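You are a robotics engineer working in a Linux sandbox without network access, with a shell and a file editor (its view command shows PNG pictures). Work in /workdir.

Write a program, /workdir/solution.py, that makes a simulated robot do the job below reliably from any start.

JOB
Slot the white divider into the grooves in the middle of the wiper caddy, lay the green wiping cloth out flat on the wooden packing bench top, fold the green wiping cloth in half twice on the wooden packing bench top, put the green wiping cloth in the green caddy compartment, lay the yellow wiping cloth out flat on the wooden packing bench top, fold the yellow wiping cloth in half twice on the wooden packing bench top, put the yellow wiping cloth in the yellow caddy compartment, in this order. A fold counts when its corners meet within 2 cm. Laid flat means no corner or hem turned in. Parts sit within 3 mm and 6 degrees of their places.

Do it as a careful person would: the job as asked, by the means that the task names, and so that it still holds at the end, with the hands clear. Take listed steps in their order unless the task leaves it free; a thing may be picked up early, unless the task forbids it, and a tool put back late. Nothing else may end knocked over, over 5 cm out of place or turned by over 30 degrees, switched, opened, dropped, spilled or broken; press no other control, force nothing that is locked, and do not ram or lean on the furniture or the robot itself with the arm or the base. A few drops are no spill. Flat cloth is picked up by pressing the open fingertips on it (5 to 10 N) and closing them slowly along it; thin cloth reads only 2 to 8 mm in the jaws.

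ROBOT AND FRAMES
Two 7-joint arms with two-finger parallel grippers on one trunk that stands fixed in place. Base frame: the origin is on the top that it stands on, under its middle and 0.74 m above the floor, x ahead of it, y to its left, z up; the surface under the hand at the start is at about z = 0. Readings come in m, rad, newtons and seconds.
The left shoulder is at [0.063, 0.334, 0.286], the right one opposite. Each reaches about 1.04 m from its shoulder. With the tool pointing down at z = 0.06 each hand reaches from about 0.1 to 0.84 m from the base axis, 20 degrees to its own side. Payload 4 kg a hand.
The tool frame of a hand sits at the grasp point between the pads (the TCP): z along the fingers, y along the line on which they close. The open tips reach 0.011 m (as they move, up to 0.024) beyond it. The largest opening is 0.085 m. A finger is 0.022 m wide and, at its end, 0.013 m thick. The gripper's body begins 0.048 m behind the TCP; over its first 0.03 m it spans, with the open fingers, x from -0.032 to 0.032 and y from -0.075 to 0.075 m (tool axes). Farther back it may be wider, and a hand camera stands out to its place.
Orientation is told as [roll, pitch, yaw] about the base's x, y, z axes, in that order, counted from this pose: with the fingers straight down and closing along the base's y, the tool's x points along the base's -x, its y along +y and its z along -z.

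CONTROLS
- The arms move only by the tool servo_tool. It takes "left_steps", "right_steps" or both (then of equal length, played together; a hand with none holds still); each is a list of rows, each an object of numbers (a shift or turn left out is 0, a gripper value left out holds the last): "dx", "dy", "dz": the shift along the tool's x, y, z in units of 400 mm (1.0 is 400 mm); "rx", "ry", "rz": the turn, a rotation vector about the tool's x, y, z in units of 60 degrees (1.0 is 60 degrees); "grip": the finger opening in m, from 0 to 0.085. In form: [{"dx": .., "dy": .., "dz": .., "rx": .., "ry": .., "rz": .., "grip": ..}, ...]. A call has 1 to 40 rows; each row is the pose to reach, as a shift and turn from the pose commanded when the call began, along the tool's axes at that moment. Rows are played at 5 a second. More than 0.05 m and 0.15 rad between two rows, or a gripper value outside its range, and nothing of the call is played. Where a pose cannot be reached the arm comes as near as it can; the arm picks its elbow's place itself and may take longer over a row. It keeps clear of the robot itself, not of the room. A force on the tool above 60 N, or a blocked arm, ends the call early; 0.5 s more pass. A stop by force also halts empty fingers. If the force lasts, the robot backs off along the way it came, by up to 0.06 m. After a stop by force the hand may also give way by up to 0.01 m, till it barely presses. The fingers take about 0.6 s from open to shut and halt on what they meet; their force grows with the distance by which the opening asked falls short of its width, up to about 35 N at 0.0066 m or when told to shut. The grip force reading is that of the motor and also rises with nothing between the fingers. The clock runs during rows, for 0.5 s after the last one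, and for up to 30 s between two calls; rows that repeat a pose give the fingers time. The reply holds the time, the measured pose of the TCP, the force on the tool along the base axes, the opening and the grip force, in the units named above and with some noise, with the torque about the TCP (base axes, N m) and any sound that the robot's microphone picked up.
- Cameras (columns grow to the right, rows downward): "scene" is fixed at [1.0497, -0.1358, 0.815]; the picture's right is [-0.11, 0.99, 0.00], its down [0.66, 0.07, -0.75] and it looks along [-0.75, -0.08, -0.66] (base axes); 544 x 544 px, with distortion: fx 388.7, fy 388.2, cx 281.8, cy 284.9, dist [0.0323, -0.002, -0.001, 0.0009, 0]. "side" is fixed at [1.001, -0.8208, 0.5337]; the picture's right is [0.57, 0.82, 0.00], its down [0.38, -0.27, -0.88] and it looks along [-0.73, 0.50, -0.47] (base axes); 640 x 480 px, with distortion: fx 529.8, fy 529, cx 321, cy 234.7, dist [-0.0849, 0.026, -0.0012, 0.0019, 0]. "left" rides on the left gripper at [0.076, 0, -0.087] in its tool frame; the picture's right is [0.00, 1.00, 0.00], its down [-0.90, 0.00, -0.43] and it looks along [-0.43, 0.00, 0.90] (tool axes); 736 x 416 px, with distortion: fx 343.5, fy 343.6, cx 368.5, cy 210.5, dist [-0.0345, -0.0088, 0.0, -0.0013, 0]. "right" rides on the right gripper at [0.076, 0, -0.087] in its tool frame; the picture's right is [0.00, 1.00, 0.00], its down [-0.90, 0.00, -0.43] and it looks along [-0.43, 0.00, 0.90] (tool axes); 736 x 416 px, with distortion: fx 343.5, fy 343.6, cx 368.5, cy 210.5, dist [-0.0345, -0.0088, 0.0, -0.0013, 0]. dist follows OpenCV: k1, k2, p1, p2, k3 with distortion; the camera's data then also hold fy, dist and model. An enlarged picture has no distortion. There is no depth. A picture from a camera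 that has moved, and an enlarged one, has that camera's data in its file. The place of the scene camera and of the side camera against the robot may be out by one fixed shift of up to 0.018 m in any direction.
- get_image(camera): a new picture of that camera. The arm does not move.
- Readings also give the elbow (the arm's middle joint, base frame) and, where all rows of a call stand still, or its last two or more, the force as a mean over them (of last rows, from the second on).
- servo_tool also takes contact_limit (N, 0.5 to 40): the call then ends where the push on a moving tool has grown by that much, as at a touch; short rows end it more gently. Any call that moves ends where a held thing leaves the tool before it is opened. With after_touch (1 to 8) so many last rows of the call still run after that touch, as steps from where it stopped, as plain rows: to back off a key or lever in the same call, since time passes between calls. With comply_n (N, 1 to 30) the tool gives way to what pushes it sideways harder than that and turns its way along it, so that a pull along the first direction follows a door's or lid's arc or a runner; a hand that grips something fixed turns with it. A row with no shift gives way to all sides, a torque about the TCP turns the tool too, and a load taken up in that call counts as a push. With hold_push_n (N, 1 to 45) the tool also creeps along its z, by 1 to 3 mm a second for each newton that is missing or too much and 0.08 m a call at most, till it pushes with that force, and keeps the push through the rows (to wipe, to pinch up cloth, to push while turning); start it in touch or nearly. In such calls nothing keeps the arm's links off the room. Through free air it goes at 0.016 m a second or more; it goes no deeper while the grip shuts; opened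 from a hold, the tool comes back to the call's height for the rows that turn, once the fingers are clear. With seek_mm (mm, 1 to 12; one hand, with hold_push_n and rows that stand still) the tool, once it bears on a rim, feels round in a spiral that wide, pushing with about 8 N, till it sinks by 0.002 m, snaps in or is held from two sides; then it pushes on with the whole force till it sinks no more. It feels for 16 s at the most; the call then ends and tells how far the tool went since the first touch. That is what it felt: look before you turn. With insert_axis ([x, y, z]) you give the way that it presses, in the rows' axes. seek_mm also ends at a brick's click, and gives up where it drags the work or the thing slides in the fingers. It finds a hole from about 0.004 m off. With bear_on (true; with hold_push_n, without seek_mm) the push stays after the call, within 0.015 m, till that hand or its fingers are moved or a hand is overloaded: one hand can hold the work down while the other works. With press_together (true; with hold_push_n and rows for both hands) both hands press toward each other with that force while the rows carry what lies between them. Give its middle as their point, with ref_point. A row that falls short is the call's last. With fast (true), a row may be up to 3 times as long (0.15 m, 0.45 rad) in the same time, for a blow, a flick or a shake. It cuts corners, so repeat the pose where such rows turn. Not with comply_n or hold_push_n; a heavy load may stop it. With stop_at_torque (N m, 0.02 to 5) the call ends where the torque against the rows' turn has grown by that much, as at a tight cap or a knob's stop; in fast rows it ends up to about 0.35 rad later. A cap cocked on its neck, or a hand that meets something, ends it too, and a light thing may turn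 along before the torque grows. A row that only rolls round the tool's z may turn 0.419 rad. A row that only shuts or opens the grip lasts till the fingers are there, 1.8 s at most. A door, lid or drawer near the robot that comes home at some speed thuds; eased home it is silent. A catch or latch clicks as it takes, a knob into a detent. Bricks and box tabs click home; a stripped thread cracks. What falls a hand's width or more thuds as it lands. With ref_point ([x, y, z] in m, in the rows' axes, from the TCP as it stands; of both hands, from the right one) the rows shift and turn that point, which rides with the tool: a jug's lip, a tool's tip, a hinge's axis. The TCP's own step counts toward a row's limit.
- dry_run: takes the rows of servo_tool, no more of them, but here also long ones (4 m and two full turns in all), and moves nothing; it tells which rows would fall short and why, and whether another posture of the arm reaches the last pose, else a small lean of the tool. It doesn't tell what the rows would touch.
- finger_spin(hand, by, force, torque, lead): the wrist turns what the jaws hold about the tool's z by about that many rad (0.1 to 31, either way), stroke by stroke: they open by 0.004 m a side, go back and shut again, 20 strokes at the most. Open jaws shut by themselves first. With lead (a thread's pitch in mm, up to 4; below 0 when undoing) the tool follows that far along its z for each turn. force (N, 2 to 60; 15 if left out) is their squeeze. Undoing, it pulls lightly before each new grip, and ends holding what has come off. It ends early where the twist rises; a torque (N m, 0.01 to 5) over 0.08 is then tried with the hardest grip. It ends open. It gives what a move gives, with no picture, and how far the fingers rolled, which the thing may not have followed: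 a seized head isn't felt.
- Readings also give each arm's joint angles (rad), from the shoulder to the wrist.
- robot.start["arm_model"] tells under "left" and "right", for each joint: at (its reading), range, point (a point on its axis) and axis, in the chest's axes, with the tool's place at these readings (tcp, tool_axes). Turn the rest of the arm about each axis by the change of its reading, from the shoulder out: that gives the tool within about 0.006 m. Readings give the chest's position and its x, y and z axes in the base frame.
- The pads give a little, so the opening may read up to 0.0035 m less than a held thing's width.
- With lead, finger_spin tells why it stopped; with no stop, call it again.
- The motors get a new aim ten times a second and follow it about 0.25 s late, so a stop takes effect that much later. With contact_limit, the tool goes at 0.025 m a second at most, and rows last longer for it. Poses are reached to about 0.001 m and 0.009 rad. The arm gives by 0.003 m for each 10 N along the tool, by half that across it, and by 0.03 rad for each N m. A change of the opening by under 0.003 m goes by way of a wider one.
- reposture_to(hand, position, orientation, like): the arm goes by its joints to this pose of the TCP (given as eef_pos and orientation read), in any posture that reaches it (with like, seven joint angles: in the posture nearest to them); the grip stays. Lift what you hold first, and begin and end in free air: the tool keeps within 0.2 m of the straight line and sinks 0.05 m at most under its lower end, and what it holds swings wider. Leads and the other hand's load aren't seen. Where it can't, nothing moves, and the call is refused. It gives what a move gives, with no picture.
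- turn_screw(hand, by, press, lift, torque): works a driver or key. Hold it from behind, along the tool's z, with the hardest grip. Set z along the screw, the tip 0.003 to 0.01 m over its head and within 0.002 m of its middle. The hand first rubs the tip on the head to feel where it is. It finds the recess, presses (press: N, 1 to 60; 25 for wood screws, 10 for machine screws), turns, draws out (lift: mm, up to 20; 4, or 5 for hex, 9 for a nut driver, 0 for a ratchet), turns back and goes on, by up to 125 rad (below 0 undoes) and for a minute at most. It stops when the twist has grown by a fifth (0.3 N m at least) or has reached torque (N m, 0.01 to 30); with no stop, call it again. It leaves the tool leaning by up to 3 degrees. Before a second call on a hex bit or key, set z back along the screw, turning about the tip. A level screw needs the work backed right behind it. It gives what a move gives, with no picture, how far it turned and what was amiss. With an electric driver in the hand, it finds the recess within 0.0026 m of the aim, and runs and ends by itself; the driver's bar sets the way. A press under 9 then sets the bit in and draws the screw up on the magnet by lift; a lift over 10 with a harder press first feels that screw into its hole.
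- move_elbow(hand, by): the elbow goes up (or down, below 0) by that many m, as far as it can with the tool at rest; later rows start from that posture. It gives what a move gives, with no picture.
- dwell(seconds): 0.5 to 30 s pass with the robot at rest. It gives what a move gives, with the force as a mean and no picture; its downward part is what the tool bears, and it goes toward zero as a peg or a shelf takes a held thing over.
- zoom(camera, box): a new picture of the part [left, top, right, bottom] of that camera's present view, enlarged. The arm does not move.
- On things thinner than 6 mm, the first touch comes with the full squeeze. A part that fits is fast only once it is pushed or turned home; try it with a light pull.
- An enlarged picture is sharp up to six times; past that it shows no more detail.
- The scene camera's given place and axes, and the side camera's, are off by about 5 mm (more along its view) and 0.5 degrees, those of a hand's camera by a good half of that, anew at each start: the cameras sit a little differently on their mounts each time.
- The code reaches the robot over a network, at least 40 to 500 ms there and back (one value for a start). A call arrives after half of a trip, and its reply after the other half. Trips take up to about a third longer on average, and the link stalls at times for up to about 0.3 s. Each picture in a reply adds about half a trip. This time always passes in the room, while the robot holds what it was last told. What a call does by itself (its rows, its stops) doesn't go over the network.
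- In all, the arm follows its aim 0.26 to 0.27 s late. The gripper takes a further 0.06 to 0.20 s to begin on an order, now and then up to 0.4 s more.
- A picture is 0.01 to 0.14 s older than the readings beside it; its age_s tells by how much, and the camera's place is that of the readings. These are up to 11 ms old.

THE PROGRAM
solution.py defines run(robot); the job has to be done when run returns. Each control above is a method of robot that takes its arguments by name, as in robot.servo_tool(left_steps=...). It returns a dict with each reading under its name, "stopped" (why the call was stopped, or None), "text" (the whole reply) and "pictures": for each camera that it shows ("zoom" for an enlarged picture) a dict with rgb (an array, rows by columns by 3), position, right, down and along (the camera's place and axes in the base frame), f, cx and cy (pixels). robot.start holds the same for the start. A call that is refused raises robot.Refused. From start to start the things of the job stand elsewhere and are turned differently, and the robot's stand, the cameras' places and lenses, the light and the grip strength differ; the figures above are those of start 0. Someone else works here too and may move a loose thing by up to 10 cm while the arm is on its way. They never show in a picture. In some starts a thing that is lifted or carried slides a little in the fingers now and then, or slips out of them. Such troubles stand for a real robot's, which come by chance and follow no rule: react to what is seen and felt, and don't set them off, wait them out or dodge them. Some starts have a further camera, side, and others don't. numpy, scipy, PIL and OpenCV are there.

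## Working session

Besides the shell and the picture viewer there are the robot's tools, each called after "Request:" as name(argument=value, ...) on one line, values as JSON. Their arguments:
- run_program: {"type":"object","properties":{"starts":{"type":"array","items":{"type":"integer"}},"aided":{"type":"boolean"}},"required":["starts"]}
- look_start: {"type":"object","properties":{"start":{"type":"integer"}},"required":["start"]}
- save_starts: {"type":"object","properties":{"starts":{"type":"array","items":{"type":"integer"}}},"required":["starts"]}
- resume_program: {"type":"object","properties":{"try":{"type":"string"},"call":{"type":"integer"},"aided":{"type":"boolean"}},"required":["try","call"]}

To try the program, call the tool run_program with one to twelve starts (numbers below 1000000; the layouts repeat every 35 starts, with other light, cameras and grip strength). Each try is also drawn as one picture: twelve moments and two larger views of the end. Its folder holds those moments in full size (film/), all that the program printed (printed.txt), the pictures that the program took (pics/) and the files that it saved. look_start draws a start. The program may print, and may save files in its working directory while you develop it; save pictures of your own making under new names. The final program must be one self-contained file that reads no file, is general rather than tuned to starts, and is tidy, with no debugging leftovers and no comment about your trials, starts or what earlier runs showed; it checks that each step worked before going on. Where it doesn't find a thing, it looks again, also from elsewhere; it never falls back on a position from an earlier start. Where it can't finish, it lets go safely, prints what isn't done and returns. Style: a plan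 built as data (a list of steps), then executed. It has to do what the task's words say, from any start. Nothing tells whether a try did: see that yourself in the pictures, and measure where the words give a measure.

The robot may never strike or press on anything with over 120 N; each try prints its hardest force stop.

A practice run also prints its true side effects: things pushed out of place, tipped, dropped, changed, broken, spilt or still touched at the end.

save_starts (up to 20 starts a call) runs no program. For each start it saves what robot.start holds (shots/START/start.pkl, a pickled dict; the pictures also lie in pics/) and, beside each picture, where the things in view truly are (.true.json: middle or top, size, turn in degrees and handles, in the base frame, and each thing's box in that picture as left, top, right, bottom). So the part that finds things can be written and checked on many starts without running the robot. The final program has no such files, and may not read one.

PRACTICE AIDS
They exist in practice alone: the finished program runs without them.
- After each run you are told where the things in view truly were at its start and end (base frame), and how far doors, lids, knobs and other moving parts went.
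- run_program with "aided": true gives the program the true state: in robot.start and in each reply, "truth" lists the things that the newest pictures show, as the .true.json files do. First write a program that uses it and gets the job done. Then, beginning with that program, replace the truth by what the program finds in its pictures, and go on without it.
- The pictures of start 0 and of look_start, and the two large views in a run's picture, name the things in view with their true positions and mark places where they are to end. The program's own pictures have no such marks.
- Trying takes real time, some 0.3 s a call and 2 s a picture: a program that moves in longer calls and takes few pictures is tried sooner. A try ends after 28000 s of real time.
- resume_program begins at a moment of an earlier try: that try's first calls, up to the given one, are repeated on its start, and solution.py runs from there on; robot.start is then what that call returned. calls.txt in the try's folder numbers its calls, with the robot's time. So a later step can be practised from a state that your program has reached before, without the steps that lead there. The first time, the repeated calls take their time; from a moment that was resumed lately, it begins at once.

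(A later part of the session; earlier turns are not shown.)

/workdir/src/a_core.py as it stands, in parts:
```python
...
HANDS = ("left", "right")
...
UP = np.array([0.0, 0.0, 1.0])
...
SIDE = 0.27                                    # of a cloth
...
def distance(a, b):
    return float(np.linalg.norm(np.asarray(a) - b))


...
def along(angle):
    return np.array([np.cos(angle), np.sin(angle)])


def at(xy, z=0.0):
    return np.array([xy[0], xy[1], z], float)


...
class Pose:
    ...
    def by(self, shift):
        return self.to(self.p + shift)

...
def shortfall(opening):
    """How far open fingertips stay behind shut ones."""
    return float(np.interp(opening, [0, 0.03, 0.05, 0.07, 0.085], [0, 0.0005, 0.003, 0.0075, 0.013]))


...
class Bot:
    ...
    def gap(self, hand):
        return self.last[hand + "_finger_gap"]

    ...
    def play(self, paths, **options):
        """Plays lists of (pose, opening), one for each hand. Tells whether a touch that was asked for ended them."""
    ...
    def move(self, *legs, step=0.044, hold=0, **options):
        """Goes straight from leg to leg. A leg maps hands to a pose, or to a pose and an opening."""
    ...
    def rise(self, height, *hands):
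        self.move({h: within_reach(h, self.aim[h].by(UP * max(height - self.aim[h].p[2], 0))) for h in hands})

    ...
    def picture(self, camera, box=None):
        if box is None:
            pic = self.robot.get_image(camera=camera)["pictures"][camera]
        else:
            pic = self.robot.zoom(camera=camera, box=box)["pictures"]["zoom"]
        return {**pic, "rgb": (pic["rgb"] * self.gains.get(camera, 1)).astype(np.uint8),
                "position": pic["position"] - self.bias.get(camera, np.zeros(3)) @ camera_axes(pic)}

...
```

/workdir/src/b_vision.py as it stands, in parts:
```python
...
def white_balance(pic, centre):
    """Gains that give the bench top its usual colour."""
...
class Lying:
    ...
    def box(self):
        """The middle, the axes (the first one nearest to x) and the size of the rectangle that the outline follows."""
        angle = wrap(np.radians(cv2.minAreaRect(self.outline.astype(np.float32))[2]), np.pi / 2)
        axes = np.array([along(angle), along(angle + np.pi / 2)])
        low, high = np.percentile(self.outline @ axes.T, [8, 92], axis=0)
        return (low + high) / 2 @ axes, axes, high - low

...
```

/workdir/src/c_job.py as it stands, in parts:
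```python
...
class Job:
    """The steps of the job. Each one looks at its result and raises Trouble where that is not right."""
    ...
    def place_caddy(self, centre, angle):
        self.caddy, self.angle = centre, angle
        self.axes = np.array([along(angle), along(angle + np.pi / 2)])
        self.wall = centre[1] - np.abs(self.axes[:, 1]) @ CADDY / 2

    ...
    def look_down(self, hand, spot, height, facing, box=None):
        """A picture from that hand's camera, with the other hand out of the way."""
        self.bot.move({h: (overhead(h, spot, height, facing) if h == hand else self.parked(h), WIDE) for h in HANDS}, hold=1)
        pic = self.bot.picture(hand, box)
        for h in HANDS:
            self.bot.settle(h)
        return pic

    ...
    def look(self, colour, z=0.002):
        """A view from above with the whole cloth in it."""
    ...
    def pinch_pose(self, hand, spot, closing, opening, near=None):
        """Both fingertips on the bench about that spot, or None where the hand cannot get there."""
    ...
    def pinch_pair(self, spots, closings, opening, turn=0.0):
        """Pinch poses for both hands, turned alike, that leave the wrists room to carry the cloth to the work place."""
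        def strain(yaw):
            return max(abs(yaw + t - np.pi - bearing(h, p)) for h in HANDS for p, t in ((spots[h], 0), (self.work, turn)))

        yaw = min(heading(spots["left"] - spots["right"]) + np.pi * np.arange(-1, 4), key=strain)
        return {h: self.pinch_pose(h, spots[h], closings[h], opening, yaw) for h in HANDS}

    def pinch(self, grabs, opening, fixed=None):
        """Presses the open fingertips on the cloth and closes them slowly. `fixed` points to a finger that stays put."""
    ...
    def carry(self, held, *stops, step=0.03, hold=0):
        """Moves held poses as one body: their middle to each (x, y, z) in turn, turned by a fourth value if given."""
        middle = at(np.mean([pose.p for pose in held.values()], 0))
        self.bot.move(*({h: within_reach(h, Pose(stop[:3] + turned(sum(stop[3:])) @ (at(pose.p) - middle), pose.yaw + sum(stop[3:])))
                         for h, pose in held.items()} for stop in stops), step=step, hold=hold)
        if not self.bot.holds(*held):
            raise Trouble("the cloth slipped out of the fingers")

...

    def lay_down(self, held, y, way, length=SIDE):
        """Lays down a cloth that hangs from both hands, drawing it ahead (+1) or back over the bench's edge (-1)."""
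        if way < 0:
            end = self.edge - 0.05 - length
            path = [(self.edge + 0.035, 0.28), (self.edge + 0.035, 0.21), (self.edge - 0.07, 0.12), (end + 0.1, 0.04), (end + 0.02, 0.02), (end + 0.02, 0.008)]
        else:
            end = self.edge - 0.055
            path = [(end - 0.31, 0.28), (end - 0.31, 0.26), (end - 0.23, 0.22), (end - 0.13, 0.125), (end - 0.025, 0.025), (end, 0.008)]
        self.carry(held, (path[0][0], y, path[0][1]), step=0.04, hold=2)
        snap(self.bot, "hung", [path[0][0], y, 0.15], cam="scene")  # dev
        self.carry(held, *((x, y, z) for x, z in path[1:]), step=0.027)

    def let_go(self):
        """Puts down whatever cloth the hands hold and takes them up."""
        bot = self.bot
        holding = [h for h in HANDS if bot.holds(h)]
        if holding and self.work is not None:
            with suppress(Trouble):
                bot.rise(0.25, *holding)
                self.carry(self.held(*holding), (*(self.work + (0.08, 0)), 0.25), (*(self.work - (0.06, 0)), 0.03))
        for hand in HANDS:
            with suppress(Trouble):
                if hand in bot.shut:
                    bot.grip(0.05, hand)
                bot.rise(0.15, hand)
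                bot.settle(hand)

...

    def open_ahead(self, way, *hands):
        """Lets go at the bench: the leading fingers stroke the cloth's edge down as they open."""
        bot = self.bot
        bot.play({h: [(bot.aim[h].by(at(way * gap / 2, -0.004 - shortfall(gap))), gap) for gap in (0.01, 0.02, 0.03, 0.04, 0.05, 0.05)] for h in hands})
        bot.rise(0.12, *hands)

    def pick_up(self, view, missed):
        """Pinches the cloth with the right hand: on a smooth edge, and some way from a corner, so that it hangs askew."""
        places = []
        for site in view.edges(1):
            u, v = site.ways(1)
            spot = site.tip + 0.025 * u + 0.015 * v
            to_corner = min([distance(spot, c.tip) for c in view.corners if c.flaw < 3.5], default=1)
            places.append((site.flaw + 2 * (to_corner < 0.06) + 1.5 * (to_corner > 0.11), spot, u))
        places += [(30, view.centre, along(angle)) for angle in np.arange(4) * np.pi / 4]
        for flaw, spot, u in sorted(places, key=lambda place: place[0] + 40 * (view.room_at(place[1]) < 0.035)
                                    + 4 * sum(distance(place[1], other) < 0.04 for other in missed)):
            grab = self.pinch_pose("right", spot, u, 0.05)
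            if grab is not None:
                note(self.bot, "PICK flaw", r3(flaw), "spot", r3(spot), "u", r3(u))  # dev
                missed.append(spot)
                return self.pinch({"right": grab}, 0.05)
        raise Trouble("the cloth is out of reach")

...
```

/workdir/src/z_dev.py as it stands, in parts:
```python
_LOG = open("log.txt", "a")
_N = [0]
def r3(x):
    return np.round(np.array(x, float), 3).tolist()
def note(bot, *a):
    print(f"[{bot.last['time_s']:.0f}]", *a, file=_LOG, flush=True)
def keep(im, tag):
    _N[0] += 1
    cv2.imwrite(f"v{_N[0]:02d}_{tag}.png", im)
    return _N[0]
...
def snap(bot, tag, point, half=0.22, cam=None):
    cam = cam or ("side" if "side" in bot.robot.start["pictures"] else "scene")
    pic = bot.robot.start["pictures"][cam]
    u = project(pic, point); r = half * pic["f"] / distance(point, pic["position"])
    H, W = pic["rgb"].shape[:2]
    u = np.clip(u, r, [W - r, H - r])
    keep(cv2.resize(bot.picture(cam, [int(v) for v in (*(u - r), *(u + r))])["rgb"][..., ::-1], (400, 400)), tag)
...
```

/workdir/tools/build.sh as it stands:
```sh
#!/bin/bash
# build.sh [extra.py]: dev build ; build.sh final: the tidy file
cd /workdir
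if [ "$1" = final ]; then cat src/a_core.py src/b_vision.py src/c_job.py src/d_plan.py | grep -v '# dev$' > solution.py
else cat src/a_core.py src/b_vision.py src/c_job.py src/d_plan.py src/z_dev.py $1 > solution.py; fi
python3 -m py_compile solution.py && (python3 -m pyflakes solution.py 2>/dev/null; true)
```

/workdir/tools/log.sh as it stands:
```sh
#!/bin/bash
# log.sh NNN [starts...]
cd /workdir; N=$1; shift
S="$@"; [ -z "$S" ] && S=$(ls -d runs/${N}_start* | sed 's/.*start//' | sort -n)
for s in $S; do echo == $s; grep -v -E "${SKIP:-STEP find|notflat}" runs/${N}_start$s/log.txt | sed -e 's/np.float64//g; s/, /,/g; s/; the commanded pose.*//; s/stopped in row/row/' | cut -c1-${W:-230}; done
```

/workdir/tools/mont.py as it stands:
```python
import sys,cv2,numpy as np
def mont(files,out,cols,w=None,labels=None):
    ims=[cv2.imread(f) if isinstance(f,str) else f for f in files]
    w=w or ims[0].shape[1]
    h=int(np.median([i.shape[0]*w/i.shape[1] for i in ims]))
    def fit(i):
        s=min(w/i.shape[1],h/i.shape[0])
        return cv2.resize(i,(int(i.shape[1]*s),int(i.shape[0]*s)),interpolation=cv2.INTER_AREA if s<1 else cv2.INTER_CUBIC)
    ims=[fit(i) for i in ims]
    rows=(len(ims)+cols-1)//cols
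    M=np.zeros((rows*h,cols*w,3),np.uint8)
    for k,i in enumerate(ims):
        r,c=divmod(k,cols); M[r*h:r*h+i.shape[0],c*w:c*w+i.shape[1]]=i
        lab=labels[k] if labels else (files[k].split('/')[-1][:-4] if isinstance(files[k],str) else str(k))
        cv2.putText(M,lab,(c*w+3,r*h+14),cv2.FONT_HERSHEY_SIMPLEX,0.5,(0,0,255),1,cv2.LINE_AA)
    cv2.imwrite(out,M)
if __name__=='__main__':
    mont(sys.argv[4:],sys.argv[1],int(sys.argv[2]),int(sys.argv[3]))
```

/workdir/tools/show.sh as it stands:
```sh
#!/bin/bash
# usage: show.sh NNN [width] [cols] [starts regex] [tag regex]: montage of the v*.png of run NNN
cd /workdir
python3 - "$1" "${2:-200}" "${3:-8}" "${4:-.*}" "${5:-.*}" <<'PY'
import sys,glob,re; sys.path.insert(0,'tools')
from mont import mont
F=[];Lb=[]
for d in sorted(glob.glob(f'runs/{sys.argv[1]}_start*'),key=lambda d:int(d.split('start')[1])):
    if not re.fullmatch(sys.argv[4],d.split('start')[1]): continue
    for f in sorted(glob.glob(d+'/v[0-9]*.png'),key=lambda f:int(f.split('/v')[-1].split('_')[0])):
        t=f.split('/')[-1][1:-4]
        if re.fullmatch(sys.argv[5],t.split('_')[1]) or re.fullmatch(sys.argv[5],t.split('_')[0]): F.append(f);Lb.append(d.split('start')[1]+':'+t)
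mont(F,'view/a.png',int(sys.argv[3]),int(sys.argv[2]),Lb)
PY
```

View /workdir/start0/pics/000_scene.png

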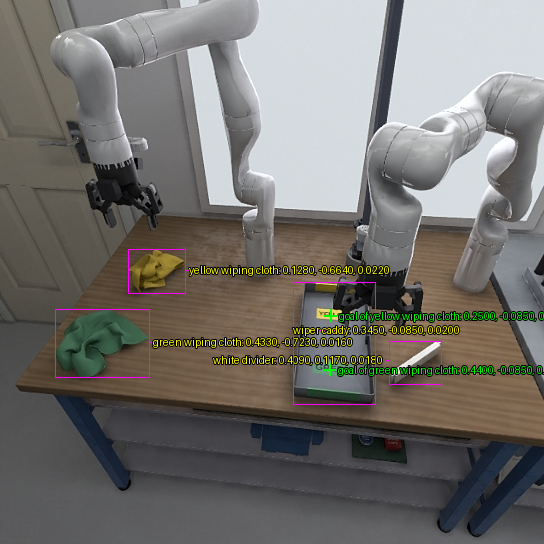

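```bash
cd /workdir; W=200 tools/log.sh 024 8; tools/show.sh 024 260 6 8
```

```text
== 8
[29] settle right [0.7,0.9,-1.0,0.8,0.7,1.5,0.1] [1.1,0.7,0.0,0.8,0.0,1.6,0.2] [1.0,0.7,-0.1,0.9,-0.0,1.3,0.5]
[29] caddy [0.344,0.316] -0.005 edge 0.564 [0.384,0.04] 0.967 bias {'left': [0.0,-0.0,-0.0],'right': [-0.0,0.0,0.0]}
[29] STEP lay the green cloth out flat
[33] look 1 g area 0.441 at [0.378,-0.314] flaws [0.9,5.9,7.3,10.9] hems [6.7] box [0.216,0.186] misfit [0.055,0.067] relief 0.85
[33] RELAY cost 6.417 span 0.205 turn -0.123 way -1.0 [0.013,0.028,0.042]
[52] pinch [('l',[0.319,-0.231,0.002],[0.0,0.0],0.0026),('r',[0.335,-0.387,0.002],[-0.0,0.0],0.0042)]
[74] settle left [-0.9,0.7,-0.6,1.0,0.4,1.6,0.4] [-0.7,0.6,0.0,1.0,0.0,1.6,0.4] [-0.7,0.6,-0.2,1.0,0.1,1.6,0.6]
[74] look 3 g area 0.923 at [0.355,0.014] flaws [1.1,1.5,2.2,14.0] hems [1.9] box [0.271,0.266] misfit [0.039,0.056] relief 0.23
[74] RELAY cost 2.21 span 0.27 turn -0.011 way 1.0 [0.013,0.028,0.042]
[86] pinch [('l',[0.451,0.129,0.002],[0.0,-0.0],0.0019),('r',[0.454,-0.112,0.002],[-0.0,-0.0],0.0024)]
[102] look 5 g area 0.918 at [0.409,0.035] flaws [1.4,1.4,4.7,5.1] hems [3.7] box [0.263,0.27] misfit [0.034,0.028] relief 0.32
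[102] RELAY cost 3.448 span 0.237 turn -0.036 way -1.0 [0.013,0.028,0.042]
[118] pinch [('l',[0.307,0.162,0.002],[-0.0,0.0],0.0022),('r',[0.314,-0.049,0.002],[-0.0,0.0],0.0069)]
[135] look 7 g area 1.007 at [0.347,0.02] flaws [1.3,1.5,2.2,5.5] hems [2.2] box [0.274,0.272] misfit [0.02,0.029] relief 0.12
[135] RELAY cost 2.499 span 0.272 turn 0.047 way 1.0 [0.013,0.028,0.042]
[151] pinch [('l',[0.458,0.137,0.002],[-0.0,-0.0],0.0022),('r',[0.448,-0.109,0.002],[-0.0,-0.0],0.0055)]
[166] look 9 g area 0.883 at [0.407,0.041] flaws [1.3,1.6,1.9,5.1] hems [2.1] box [0.237,0.274] misfit [0.018,0.026] relief 0.08
[166] RELAY cost 2.436 span 0.271 turn -0.008 way 1.0 [0.013,0.028,0.042]
[183] pinch [('l',[0.497,0.158,0.002],[0.0,-0.0],0.0066),('r',[0.499,-0.084,0.003],[-0.0,-0.0],0.0022)]
[199] look 11 g area 0.760 at [0.424,0.049] flaws [1.2,2.1,5.2,5.9] hems [4.3] box [0.206,0.274] misfit [0.018,0.025] relief 0.17
[199] RELAY cost 4.246 span 0.231 turn 0.048 way -1.0 [0.013,0.028,0.042]
[215] pinch [('l',[0.355,0.176,0.002],[0.0,0.0],0.0025),('r',[0.346,-0.027,0.002],[0.0,0.0],0.0065)]
[217]   !left p=[0.354,0.177,0.049] miss=0.235 0.05 f=[-0.2,0.1,-0.4] gap=0.0025 q=[0.82,0.49,0.46,2.21,-0.43,0.53,-1.48] row 4 (right hand): the held thing left the tool
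[217]   !right p=[0.346,-0.024,0.05] miss=0.236 0.05 f=[0.5,-0.6,2.3] gap=0.0 q=[0.7,0.59,-0.17,1.92,0.16,0.63,0.56] row 4 (right hand): the held thing left the tool
[217] TROUBLE row 4 (right hand): the held thing left the tool
[221]   !left p=[0.418,0.041,0.173] miss=0.171 0.00 f=[6.1,4.8,4.2] gap=0.0025 q=[1.03,0.49,0.54,1.64,-0.28,1.09,-1.88] None
[225] settle left [1.0,0.5,0.5,1.7,-0.3,1.1,-1.9] [0.7,0.5,0.0,1.7,0.0,1.0,-2.0] [0.7,0.5,0.0,1.6,-0.0,1.0,-2.1]
[228]   !right p=[0.339,-0.034,0.121] miss=0.031 0.05 f=[-5.7,-7.0,-25.6] gap=0.0494 q=[0.96,0.46,0.2,1.85,-0.1,0.89,0.82] None
[228] FAILED the green cloth would not lie flat
[229]   !left p=[0.424,0.044,0.183] miss=0.016 0.04 f=[5.2,6.7,23.5] gap=0.0497 q=[0.65,0.45,0.03,1.61,-0.07,1.08,-2.04] None
[230]   !right p=[0.338,-0.034,0.122] miss=0.028 0.00 f=[-5.3,-6.0,-23.0] gap=0.0494 q=[0.96,0.45,0.2,1.85,-0.1,0.88,0.82] None
```

View /workdir/view/a.png

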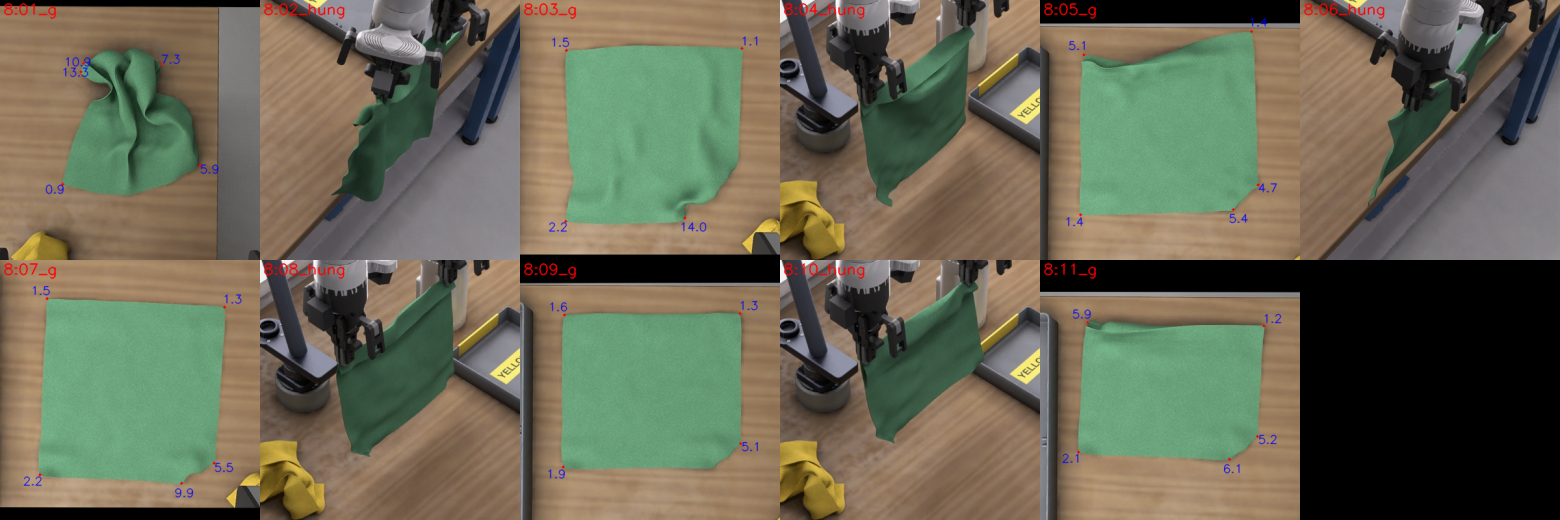

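```bash
cd /workdir; python3 - <<'E'
import cv2,numpy as np
d='runs/024_start8/'
T=[]
for f,(x,y) in (('v04_hung',(150,290)),('v08_hung',(155,270)),('v10_hung',(165,260)),('v06_hung',(110,270)),('v03_g',(290,300)),('v05_g',(320,300)),('v07_g',(300,320)),('v09_g',(320,300))):
    im=cv2.imread(d+f+'.png')
    T.append(cv2.resize(im[y-55:y+55,x-55:x+55],(330,330),interpolation=cv2.INTER_CUBIC))
cv2.imwrite('view/a.png',np.vstack([np.hstack(T[:4]),np.hstack(T[4:])]))
E
ls runs/024_start8 runs/024_start8/pics | head -60; cat runs/024_start8/printed.txt | head -20
```

```text
runs/024_start8:
calls.txt
film
film.png
log.txt
pics
printed.txt
solution.py
v01_g.png
v02_hung.png
v03_g.png
v04_hung.png
v05_g.png
v06_hung.png
v07_g.png
v08_hung.png
v09_g.png
v10_hung.png
v11_g.png

runs/024_start8/pics:
000_left.json
000_left.png
000_right.json
000_right.png
000_scene.json
000_scene.png
000_side.json
000_side.png
004_left.json
004_left.png
005_right.json
005_right.png
008_left.json
008_left.png
012_left.json
012_left.png
015_right.json
015_right.png
019_zoom.json
019_zoom.png
029_zoom.json
029_zoom.png
036_zoom.json
036_zoom.png
047_zoom.json
047_zoom.png
053_zoom.json
053_zoom.png
062_zoom.json
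062_zoom.png
069_zoom.json
069_zoom.png
078_zoom.json
078_zoom.png
084_zoom.json
084_zoom.png
093_zoom.json
093_zoom.png
099_zoom.json
Could not lay the green cloth out flat: the green cloth would not lie flat.
Not done: lay the green cloth out flat
Not done: fold the green cloth in half
Not done: fold the green cloth in half again
Not done: put the green cloth in its compartment
```

View /workdir/view/a.png

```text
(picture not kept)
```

```bash
cd /workdir; for n in $(ls runs | cut -d_ -f1 | sort -u); do echo -n "$n: "; for d in runs/${n}_*; do echo -n "$(basename $d | cut -d_ -f2-)($(ls $d/v[0-9]*.png 2>/dev/null | wc -l)) "; done; echo; done; ls old; for n in 013 014 015 016 017 018; do d=$(ls -d runs/${n}_* | head -1); echo $n $(ls $d | grep '^v' | sed 's/v[0-9]*_//; s/.png//' | tr '\n' ' '); done
```

```text
003: start0(0) 
004: start0(0) 
005: start1(0) start10(0) start11(0) start12(0) start2(0) start3(0) start4(0) start5(0) start6(0) start7(0) start8(0) start9(0) 
006: start1(0) start12(0) start2(0) start8(0) 
007: start1(0) start3(0) start6(0) start7(0) 
008: start1(0) 
009: start1(0) 
010: start1(0) 
011: start1(0) 
012: start1(6) start2(6) start3(6) start8(1) 
013: start1(2) 
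014: start1(2) 
015: start1(2) 
016: start1(2) 
017: start1(1) 
018: start1(4) 
019: start1(4) 
020: start0(0) start13(0) start14(0) start17(0) start2(0) start4(0) start8(0) start9(0) 
021: start0(0) start2(0) start4(0) start8(0) 
022: start1(0) start10(0) start11(0) start12(0) start13(0) start14(0) start3(0) start5(0) start6(0) start7(0) start8(0) start9(0) 
023: start1(14) start2(11) start3(13) start8(10) 
024: start1(1) start2(2) start3(3) start8(11) 
air.py
base.py
base0.py
caddy.py
exp1.py
exp10.py
exp11.py
exp12.py
exp13.py
exp14.py
exp2.py
exp3.py
exp4.py
exp5.py
exp6.py
exp7.py
exp8.py
exp9.py
job1.py
main_dev.py
table.py
table_old.py
013
014
015
016
017
018
```

```bash
cd /workdir; tools/show.sh 023 195 8 '1|2|3|8'; ls runs/006_start1 runs/007_start1 | head -40
```

```text
runs/006_start1:
calls.txt
film
film.png
pics
printed.txt
solution.py

runs/007_start1:
calls.txt
film
film.png
log.txt
pics
printed.txt
solution.py
views.pkl
```

View /workdir/view/a.png

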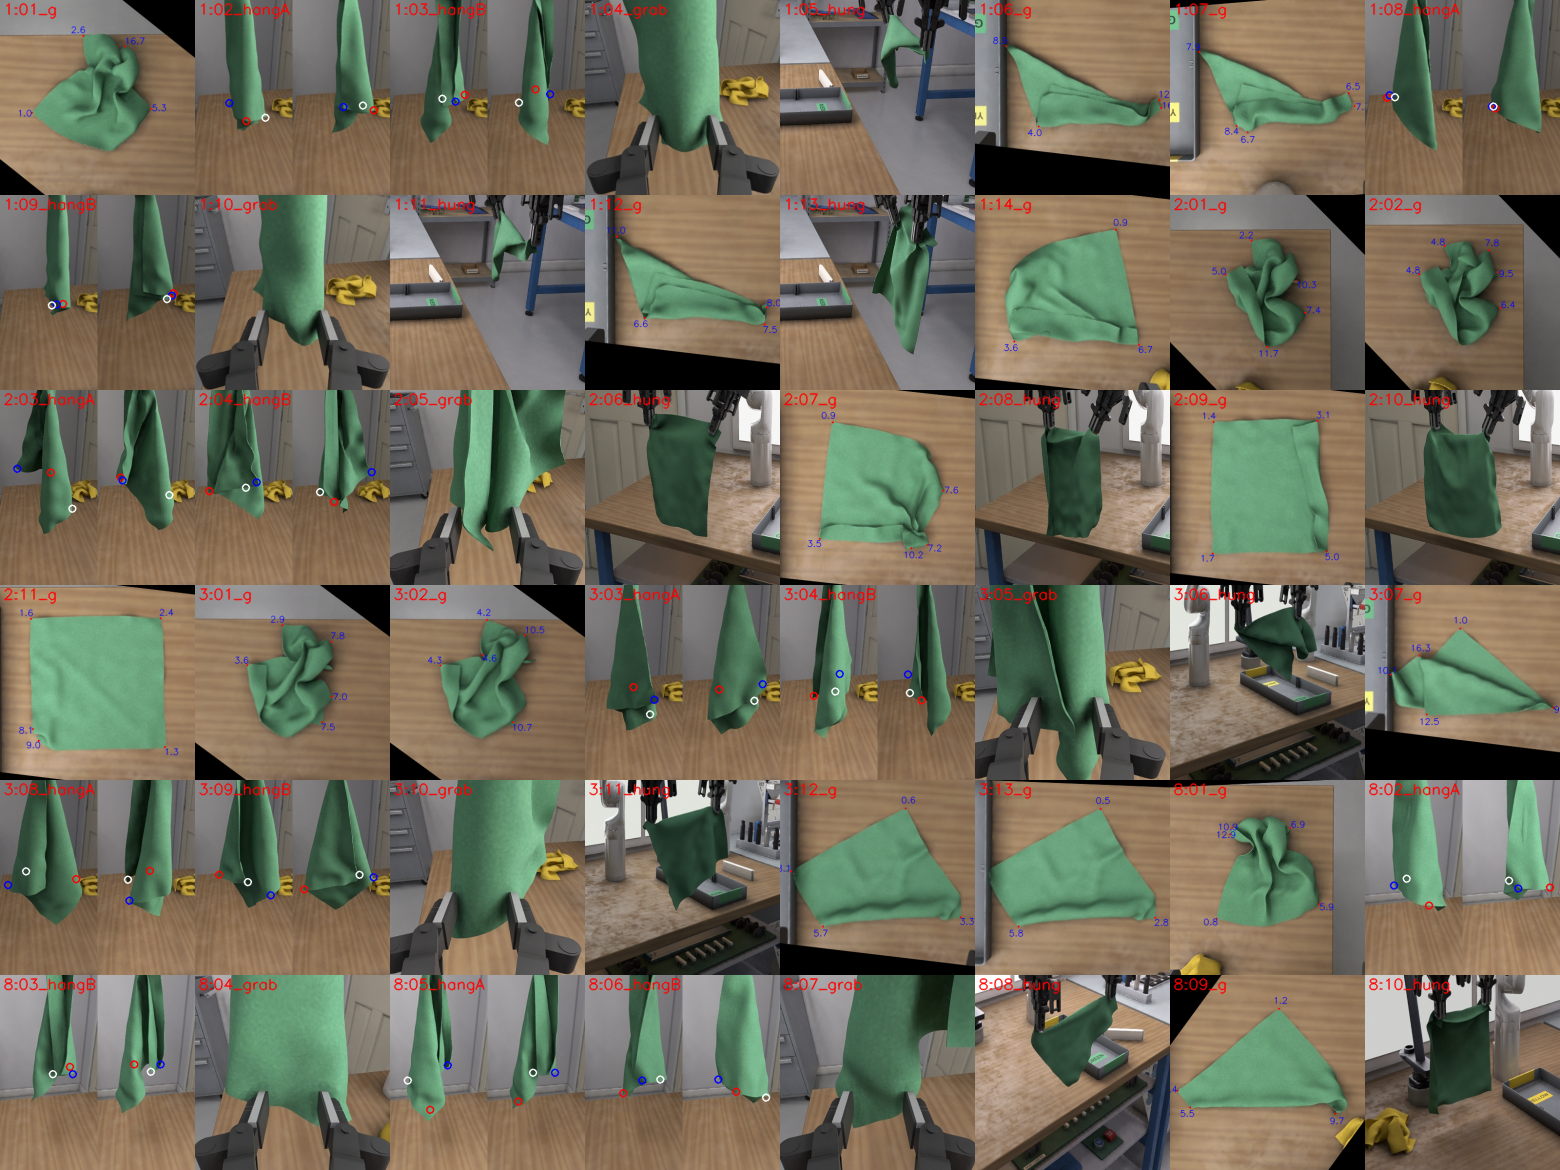

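```bash
cd /workdir; sed -n 30,42p runs/024_start8/calls.txt | cut -c1-110
python3 - <<'E'
import re
p='src/c_job.py'; s=open(p).read()
a=s.index("    def lay_down("); b=s.index("    def let_go(")
s=s[:a]+'''    def lay_down(self, held, y, way, length=SIDE):
        """Lays down a cloth that hangs from both hands, drawing it ahead (+1) or back over the bench's edge (-1)."""
        if way < 0:
            end = self.edge - 0.025 - length
            path = [(self.edge + 0.035, 0.28), (self.edge + 0.035, 0.21), (self.edge - 0.07, 0.12), (end + 0.08, 0.04), (end, 0.024)]
        else:
            end = self.edge - 0.075
            path = [(end - 0.29, 0.28), (end - 0.29, 0.26), (end - 0.22, 0.22), (end - 0.12, 0.125), (end - 0.03, 0.04), (end, 0.024)]
        self.carry(held, (path[0][0], y, path[0][1]), step=0.04, hold=2)
        snap(self.bot, "hung", [path[0][0], y, 0.15], cam="scene")  # dev
        self.carry(held, *((x, y, z) for x, z in path[1:] + path[-1:] + [(end - way * 0.006, 0.014), (end - way * 0.014, 0.005)]), step=0.027)

'''+s[b:]
a=s.index("    def open_ahead("); b=s.index("    def pick_up(")
s=s[:a]+'''    def open_ahead(self, way, *hands):
        """Lets go at the bench: the fingers press lightly and smooth the pinched crest out ahead as they open."""
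        bot = self.bot
        strokes = [(0, 0)] * 3 + [(gap, gap / 2) for gap in np.linspace(0.007, 0.042, 6)] + [(0.042, 0.03), (0.042, 0.04)]
        bot.play({h: [(bot.aim[h].by(at(way * shift)), gap) for gap, shift in strokes] for h in hands}, hold_push_n=4)
        bot.rise(0.12, *hands)

'''+s[b:]
open(p,'w').write(s)
E
cat > /tmp/x2.py <<'E'
def setup(robot, caddy, work, side, edge=0.564):
    job = Job(robot); job.place_caddy(np.array(caddy), 0.0); job.edge = edge; job.work = np.array(work); job.side = side
    job.half = {"green": 1, "yellow": -1}
    for h in HANDS:
        job.bot.gains[h] = white_balance(job.bot.picture(h), job.bot.aim[h].p[:2] * (0.8, 0.5))
    return job
def shake(job, kind):
    bot = job.bot
    if kind == "x":
        offs = [(0.07,0,0),(-0.07,0,0)]*3 + [(0,0,0)]*4
    else:
        offs = [(0,0,0.13),(0,0,0)]*3 + [(0,0,0)]*3
    bot.play({h: [(bot.aim[h].by(o), 0) for o in offs] for h in HANDS}, fast=True)
    note(bot, "shaken", kind, bot.gap("left"), bot.gap("right"), bot.last["stopped"])
def relay(job, colour, pick, way, shakes=()):
    bot = job.bot
    view = job.look(colour)
    centre, (u, v), size = view.box()
    tips = {h: min(view.corners[:5], key=lambda c: distance(c.tip, centre + pick * u * size[0] / 2 + s * v * size[1] / 2)).tip for h, s in zip(HANDS, (1, -1))}
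    spots = {h: tips[h] - pick * u * 0.028 - s * v * 0.013 for h, s in zip(HANDS, (1, -1))}
    job.pinch(job.pinch_pair(spots, {h: u for h in HANDS}, 0.042), 0.042)
    held = job.held(*HANDS); start = (held["left"].p + held["right"].p)[:2] / 2
    job.carry(held, (*start, 0.05), (*start, 0.2), (*job.work, 0.31), step=0.04, hold=3)
    snap(bot, "before", [*job.work, 0.15], 0.18, cam="scene")
    for k in shakes:
        shake(job, k)
        snap(bot, "sh" + k, [*job.work, 0.15], 0.18, cam="scene")
    job.lay_down(job.held(*HANDS), job.work[1], way)
    job.open_ahead(along(0) * way, *HANDS)
    job.where[colour] = job.work
def _run(robot):
    job = setup(robot, (0.344, 0.316), (0.384, 0.04), -1)
    job.where["green"] = job.work
    relay(job, "green", 1, 1, ("x", "z"))
    relay(job, "green", 1, -1)
    job.look("green")
E
tools/build.sh /tmp/x2.py
```

```text
30 84.7 s servo_tool
31 85.7 s servo_tool
32 88.6 s servo_tool
33 90.6 s servo_tool
34 90.7 s zoom
35 95.2 s servo_tool
36 96.9 s servo_tool
37 98.3 s servo_tool
38 101.8 s servo_tool
39 101.9 s zoom
40 107.3 s servo_tool
41 109.1 s servo_tool
42 116.5 s servo_tool
```

```bash
cd /workdir; sed -n 20,30p runs/024_start8/calls.txt | cut -c1-110
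```

```text
20 59.0 s servo_tool
21 59.0 s zoom
22 64.7 s servo_tool
23 66.5 s servo_tool
24 67.7 s servo_tool
25 71.5 s servo_tool
26 71.6 s zoom
27 73.6 s reposture_to
28 78.7 s servo_tool
29 80.5 s servo_tool
30 84.7 s servo_tool
```

Request:
resume_program(try="024_start8", call=27)

```text
start 8: the program ran to its end; ended at 92 s after 9 calls; force stops 0; side effects: wc green is still touched; picture: runs/025_start8/film.png
truly, at the start (base frame, m): white divider middle [0.415, 0.525, 0.018], turned 48.0 degrees; green wiping cloth middle [0.404, -0.317, 0.016]; wooden packing bench top top [0.17, 0.175, 0.0], turned -90.0 degrees; green caddy compartment top [0.44, 0.315, 0.004], turned 90.0 degrees; yellow wiping cloth middle [0.132, -0.185, 0.021]; yellow caddy compartment top [0.25, 0.315, 0.004], turned 90.0 degrees; wiper caddy middle [0.345, 0.315, 0.02], turned 90.0 degrees
truly, at the end (base frame, m): white divider middle [0.415, 0.525, 0.018], turned 48.0 degrees; green wiping cloth middle [0.381, 0.041, 0.21]; wooden packing bench top top [0.17, 0.175, 0.0], turned -90.0 degrees; green caddy compartment top [0.44, 0.315, 0.004], turned 90.0 degrees; yellow wiping cloth middle [0.132, -0.185, 0.021]; yellow caddy compartment top [0.25, 0.315, 0.004], turned 90.0 degrees; wiper caddy middle [0.345, 0.315, 0.02], turned 90.0 degrees
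EXC KeyError('scene')
```

```bash
cd /workdir; python3 - <<'E'
p='src/z_dev.py'; s=open(p).read()
s=s.replace('''    pic = bot.robot.start["pictures"][cam]
''','''    pic = bot.robot.start["pictures"].get(cam) or _CAM.get(cam) or _CAM.setdefault(cam, bot.picture(cam))
''').replace('_N = [0]','_N = [0]\n_CAM = {}')
open(p,'w').write(s)
E
tools/build.sh /tmp/x2.py; tools/log.sh 025
```

```text
== 8
[73] look 1 g area 0.941 at [0.354,0.018] flaws [1.1,1.3,2.2,9.6] hems [1.8] box [0.272,0.268] misfit [0.039,0.056] relief 0.11
[88] pinch [('l',[0.443,0.137,0.002],[-0.0,0.0],0.0024),('r',[0.459,-0.105,0.002],[-0.0,0.0],0.0052)]
Traceback (most recent call last):
  File "solution.py",line 1073,in run
    _run(robot)
    ~~~~^^^^^^^
  File "solution.py",line 1109,in _run
    relay(job,"green",1,1,("x","z"))
    ~~~~~^^^^^^^^^^^^^^^^^^^^^^^^^^^^^^^^
  File "solution.py",line 1099,in relay
    snap(bot,"before",[*job.work,0.15],0.18,cam="scene")
    ~~~~^^^^^^^^^^^^^^^^^^^^^^^^^^^^^^^^^^^^^^^^^^^^^^^^^^^^^
  File "solution.py",line 1055,in snap
    pic = bot.robot.start["pictures"][cam]
          ~~~~~~~~~~~~~~~~~~~~~~~~~~~^^^^^
KeyError: 'scene'
```

Request:
resume_program(try="024_start8", call=27)

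```text
start 8: the program ran to its end; ended at 147 s after 35 calls; force stops 0; side effects: none; picture: runs/026_start8/film.png
truly, at the start (base frame, m): white divider middle [0.415, 0.525, 0.018], turned 48.0 degrees; green wiping cloth middle [0.404, -0.317, 0.016]; wooden packing bench top top [0.17, 0.175, 0.0], turned -90.0 degrees; green caddy compartment top [0.44, 0.315, 0.004], turned 90.0 degrees; yellow wiping cloth middle [0.132, -0.185, 0.021]; yellow caddy compartment top [0.25, 0.315, 0.004], turned 90.0 degrees; wiper caddy middle [0.345, 0.315, 0.02], turned 90.0 degrees
truly, at the end (base frame, m): white divider middle [0.415, 0.525, 0.018], turned 48.0 degrees; green wiping cloth middle [0.332, 0.046, 0.004]; wooden packing bench top top [0.17, 0.175, 0.0], turned -90.0 degrees; green caddy compartment top [0.44, 0.315, 0.004], turned 90.0 degrees; yellow wiping cloth middle [0.132, -0.185, 0.021]; yellow caddy compartment top [0.25, 0.315, 0.004], turned 90.0 degrees; short black tube middle [0.261, 0.93, 0.063], turned 90.0 degrees
```

```bash
cd /workdir; tools/log.sh 026; tools/show.sh 026 330 5
```

```text
== 8
[73] look 1 g area 0.942 at [0.354,0.018] flaws [1.2,1.3,2.3,10.1] hems [1.9] box [0.272,0.268] misfit [0.039,0.056] relief 0.12
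[89] pinch [('l',[0.443,0.136,0.002],[-0.0,0.0],0.0025),('r',[0.459,-0.105,0.002],[-0.0,0.0],0.0062)]
[97] shaken x 0.0025 0.0026 None
[101] shaken z 0.0025 0.0026 None
[117] look 6 g area 0.909 at [0.401,0.041] flaws [1.1,4.7,4.7,5.8] hems [3.8] box [0.252,0.272] misfit [0.02,0.025] relief 0.31
[127] pinch [('l',[0.507,0.155,0.002],[-0.0,0.0],0.0025),('r',[0.502,-0.08,0.002],[-0.0,0.0],0.0028)]
[146] look 9 g area 0.779 at [0.352,0.047] flaws [1.2,2.9,3.6,8.6] hems [3.2] box [0.209,0.272] misfit [0.01,0.012] relief 0.44
```

View /workdir/view/a.png

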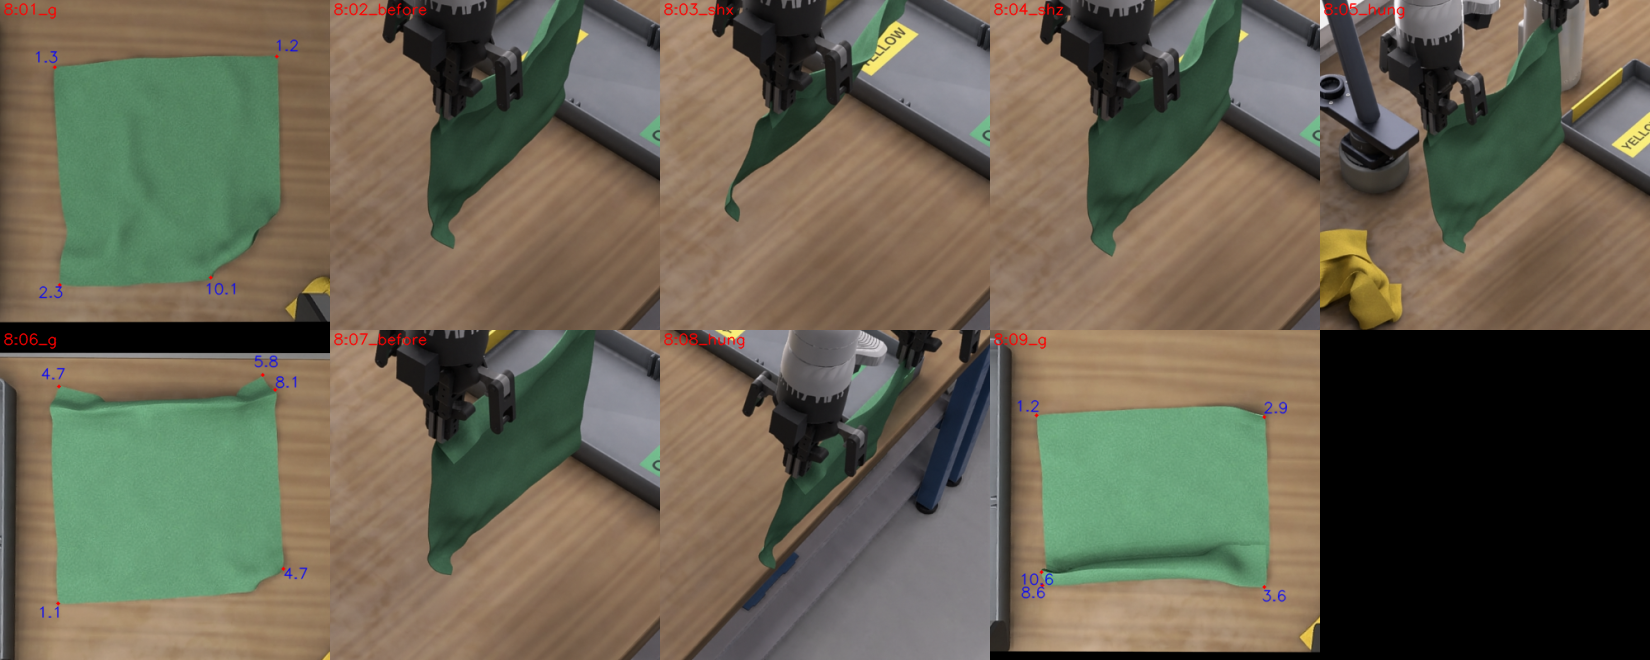

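```bash
cd /workdir; python3 - <<'E'
s=open('/tmp/x2.py').read()
s=s[:s.index("def _run")]
open('/tmp/xlib.py','w').write(s)
E
cat /tmp/xlib.py - > /tmp/x2.py <<'E'
def closeup(job, hand, xy, tag):
    pic = job.look_down(hand, xy, 0.25, 0, [278, 30, 458, 210])
    keep(cv2.resize(pic["rgb"][..., ::-1], (400, 400)), tag)
    snap(job.bot, tag + "s", [*xy, 0.0], 0.07, cam="scene")
def stroke(job, hand, start, way, length=0.055, force=6):
    bot = job.bot
    g = job.pinch_pose(hand, start, way, length)
    bot.move({hand: (g.by(0.05 * UP), 0.004)}, {hand: g.by(0.012 * UP)})
    bot.play({hand: [(g.by(0.005 * UP), 0.004)] * 6}, hold_push_n=force)
    bot.play({hand: [(bot.aim[hand].by(at(way * gap / 2, -shortfall(gap))), gap) for gap in np.linspace(0.008, length, 9)]}, hold_push_n=force)
    note(bot, "stroked", bot.last[hand + "_ft_force"], r3(bot.aim[hand].p))
    bot.rise(0.06, hand)
def _run(robot):
    job = setup(robot, (0.344, 0.316), (0.384, 0.04), -1)
    job.where["green"] = job.work
    relay(job, "green", 1, -1)
    view = job.look("green")
    c, (u, v), size = view.box()
    tip = c + u * size[0] / 2 - v * size[1] / 2
    closeup(job, "right", tip, "a")
    stroke(job, "right", tip - 0.055 * u + 0.012 * v, u)
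    closeup(job, "right", tip, "b")
    stroke(job, "right", tip - 0.012 * u + 0.055 * v, -v)
    closeup(job, "right", tip, "c")
    relay(job, "green", -1, 1)
    job.look("green")
E
tools/build.sh /tmp/x2.py
```

```text
(no output)
```

Request:
resume_program(try="024_start8", call=27)

```text
start 8: the program ran to its end; ended at 168 s after 50 calls; force stops 0; side effects: none; picture: runs/027_start8/film.png
truly, at the start (base frame, m): white divider middle [0.415, 0.525, 0.018], turned 48.0 degrees; green wiping cloth middle [0.404, -0.317, 0.016]; wooden packing bench top top [0.17, 0.175, 0.0], turned -90.0 degrees; green caddy compartment top [0.44, 0.315, 0.004], turned 90.0 degrees; yellow wiping cloth middle [0.132, -0.185, 0.021]; yellow caddy compartment top [0.25, 0.315, 0.004], turned 90.0 degrees; wiper caddy middle [0.345, 0.315, 0.02], turned 90.0 degrees
truly, at the end (base frame, m): white divider middle [0.415, 0.525, 0.018], turned 48.0 degrees; green wiping cloth middle [0.408, 0.025, 0.002]; wooden packing bench top top [0.17, 0.175, 0.0], turned -90.0 degrees; green caddy compartment top [0.44, 0.315, 0.004], turned 90.0 degrees; yellow wiping cloth middle [0.132, -0.185, 0.021]; yellow caddy compartment top [0.25, 0.315, 0.004], turned 90.0 degrees; short black tube middle [0.261, 0.93, 0.063], turned 90.0 degrees
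```

```bash
cd /workdir; tools/log.sh 027; tools/show.sh 027 260 6
```

```text
== 8
[73] look 1 g area 0.942 at [0.354,0.018] flaws [1.2,1.3,2.3,10.1] hems [1.9] box [0.272,0.268] misfit [0.039,0.056] relief 0.12
[88] pinch [('l',[0.443,0.137,0.002],[-0.0,0.0],0.0025),('r',[0.459,-0.105,0.002],[-0.0,0.0],0.0054)]
[108] look 4 g area 0.773 at [0.327,0.059] flaws [1.7,1.8,6.5,6.9] hems [2.9] box [0.206,0.273] misfit [0.007,0.007] relief 0.51
[118] stroked [-1.5,-0.6,5.5] [0.421,-0.05,-0.003]
[128] stroked [-0.5,1.6,6.9] [0.434,-0.029,-0.003]
[134] look 11 g area 0.776 at [0.334,0.053] flaws [1.0,1.5,5.4,6.9] hems [1.9] box [0.205,0.274] misfit [0.004,0.003] relief 0.49
[150] pinch [('l',[0.237,0.169,0.004],[-0.011,0.059],0.0075),('r',[0.281,-0.088,0.007],[-0.0,0.0],0.0029)]
[168] look 14 g area 0.891 at [0.397,0.024] flaws [1.0,1.0,1.2,5.9] hems [1.5] box [0.24,0.272] misfit [0.017,0.021] relief 0.07
```

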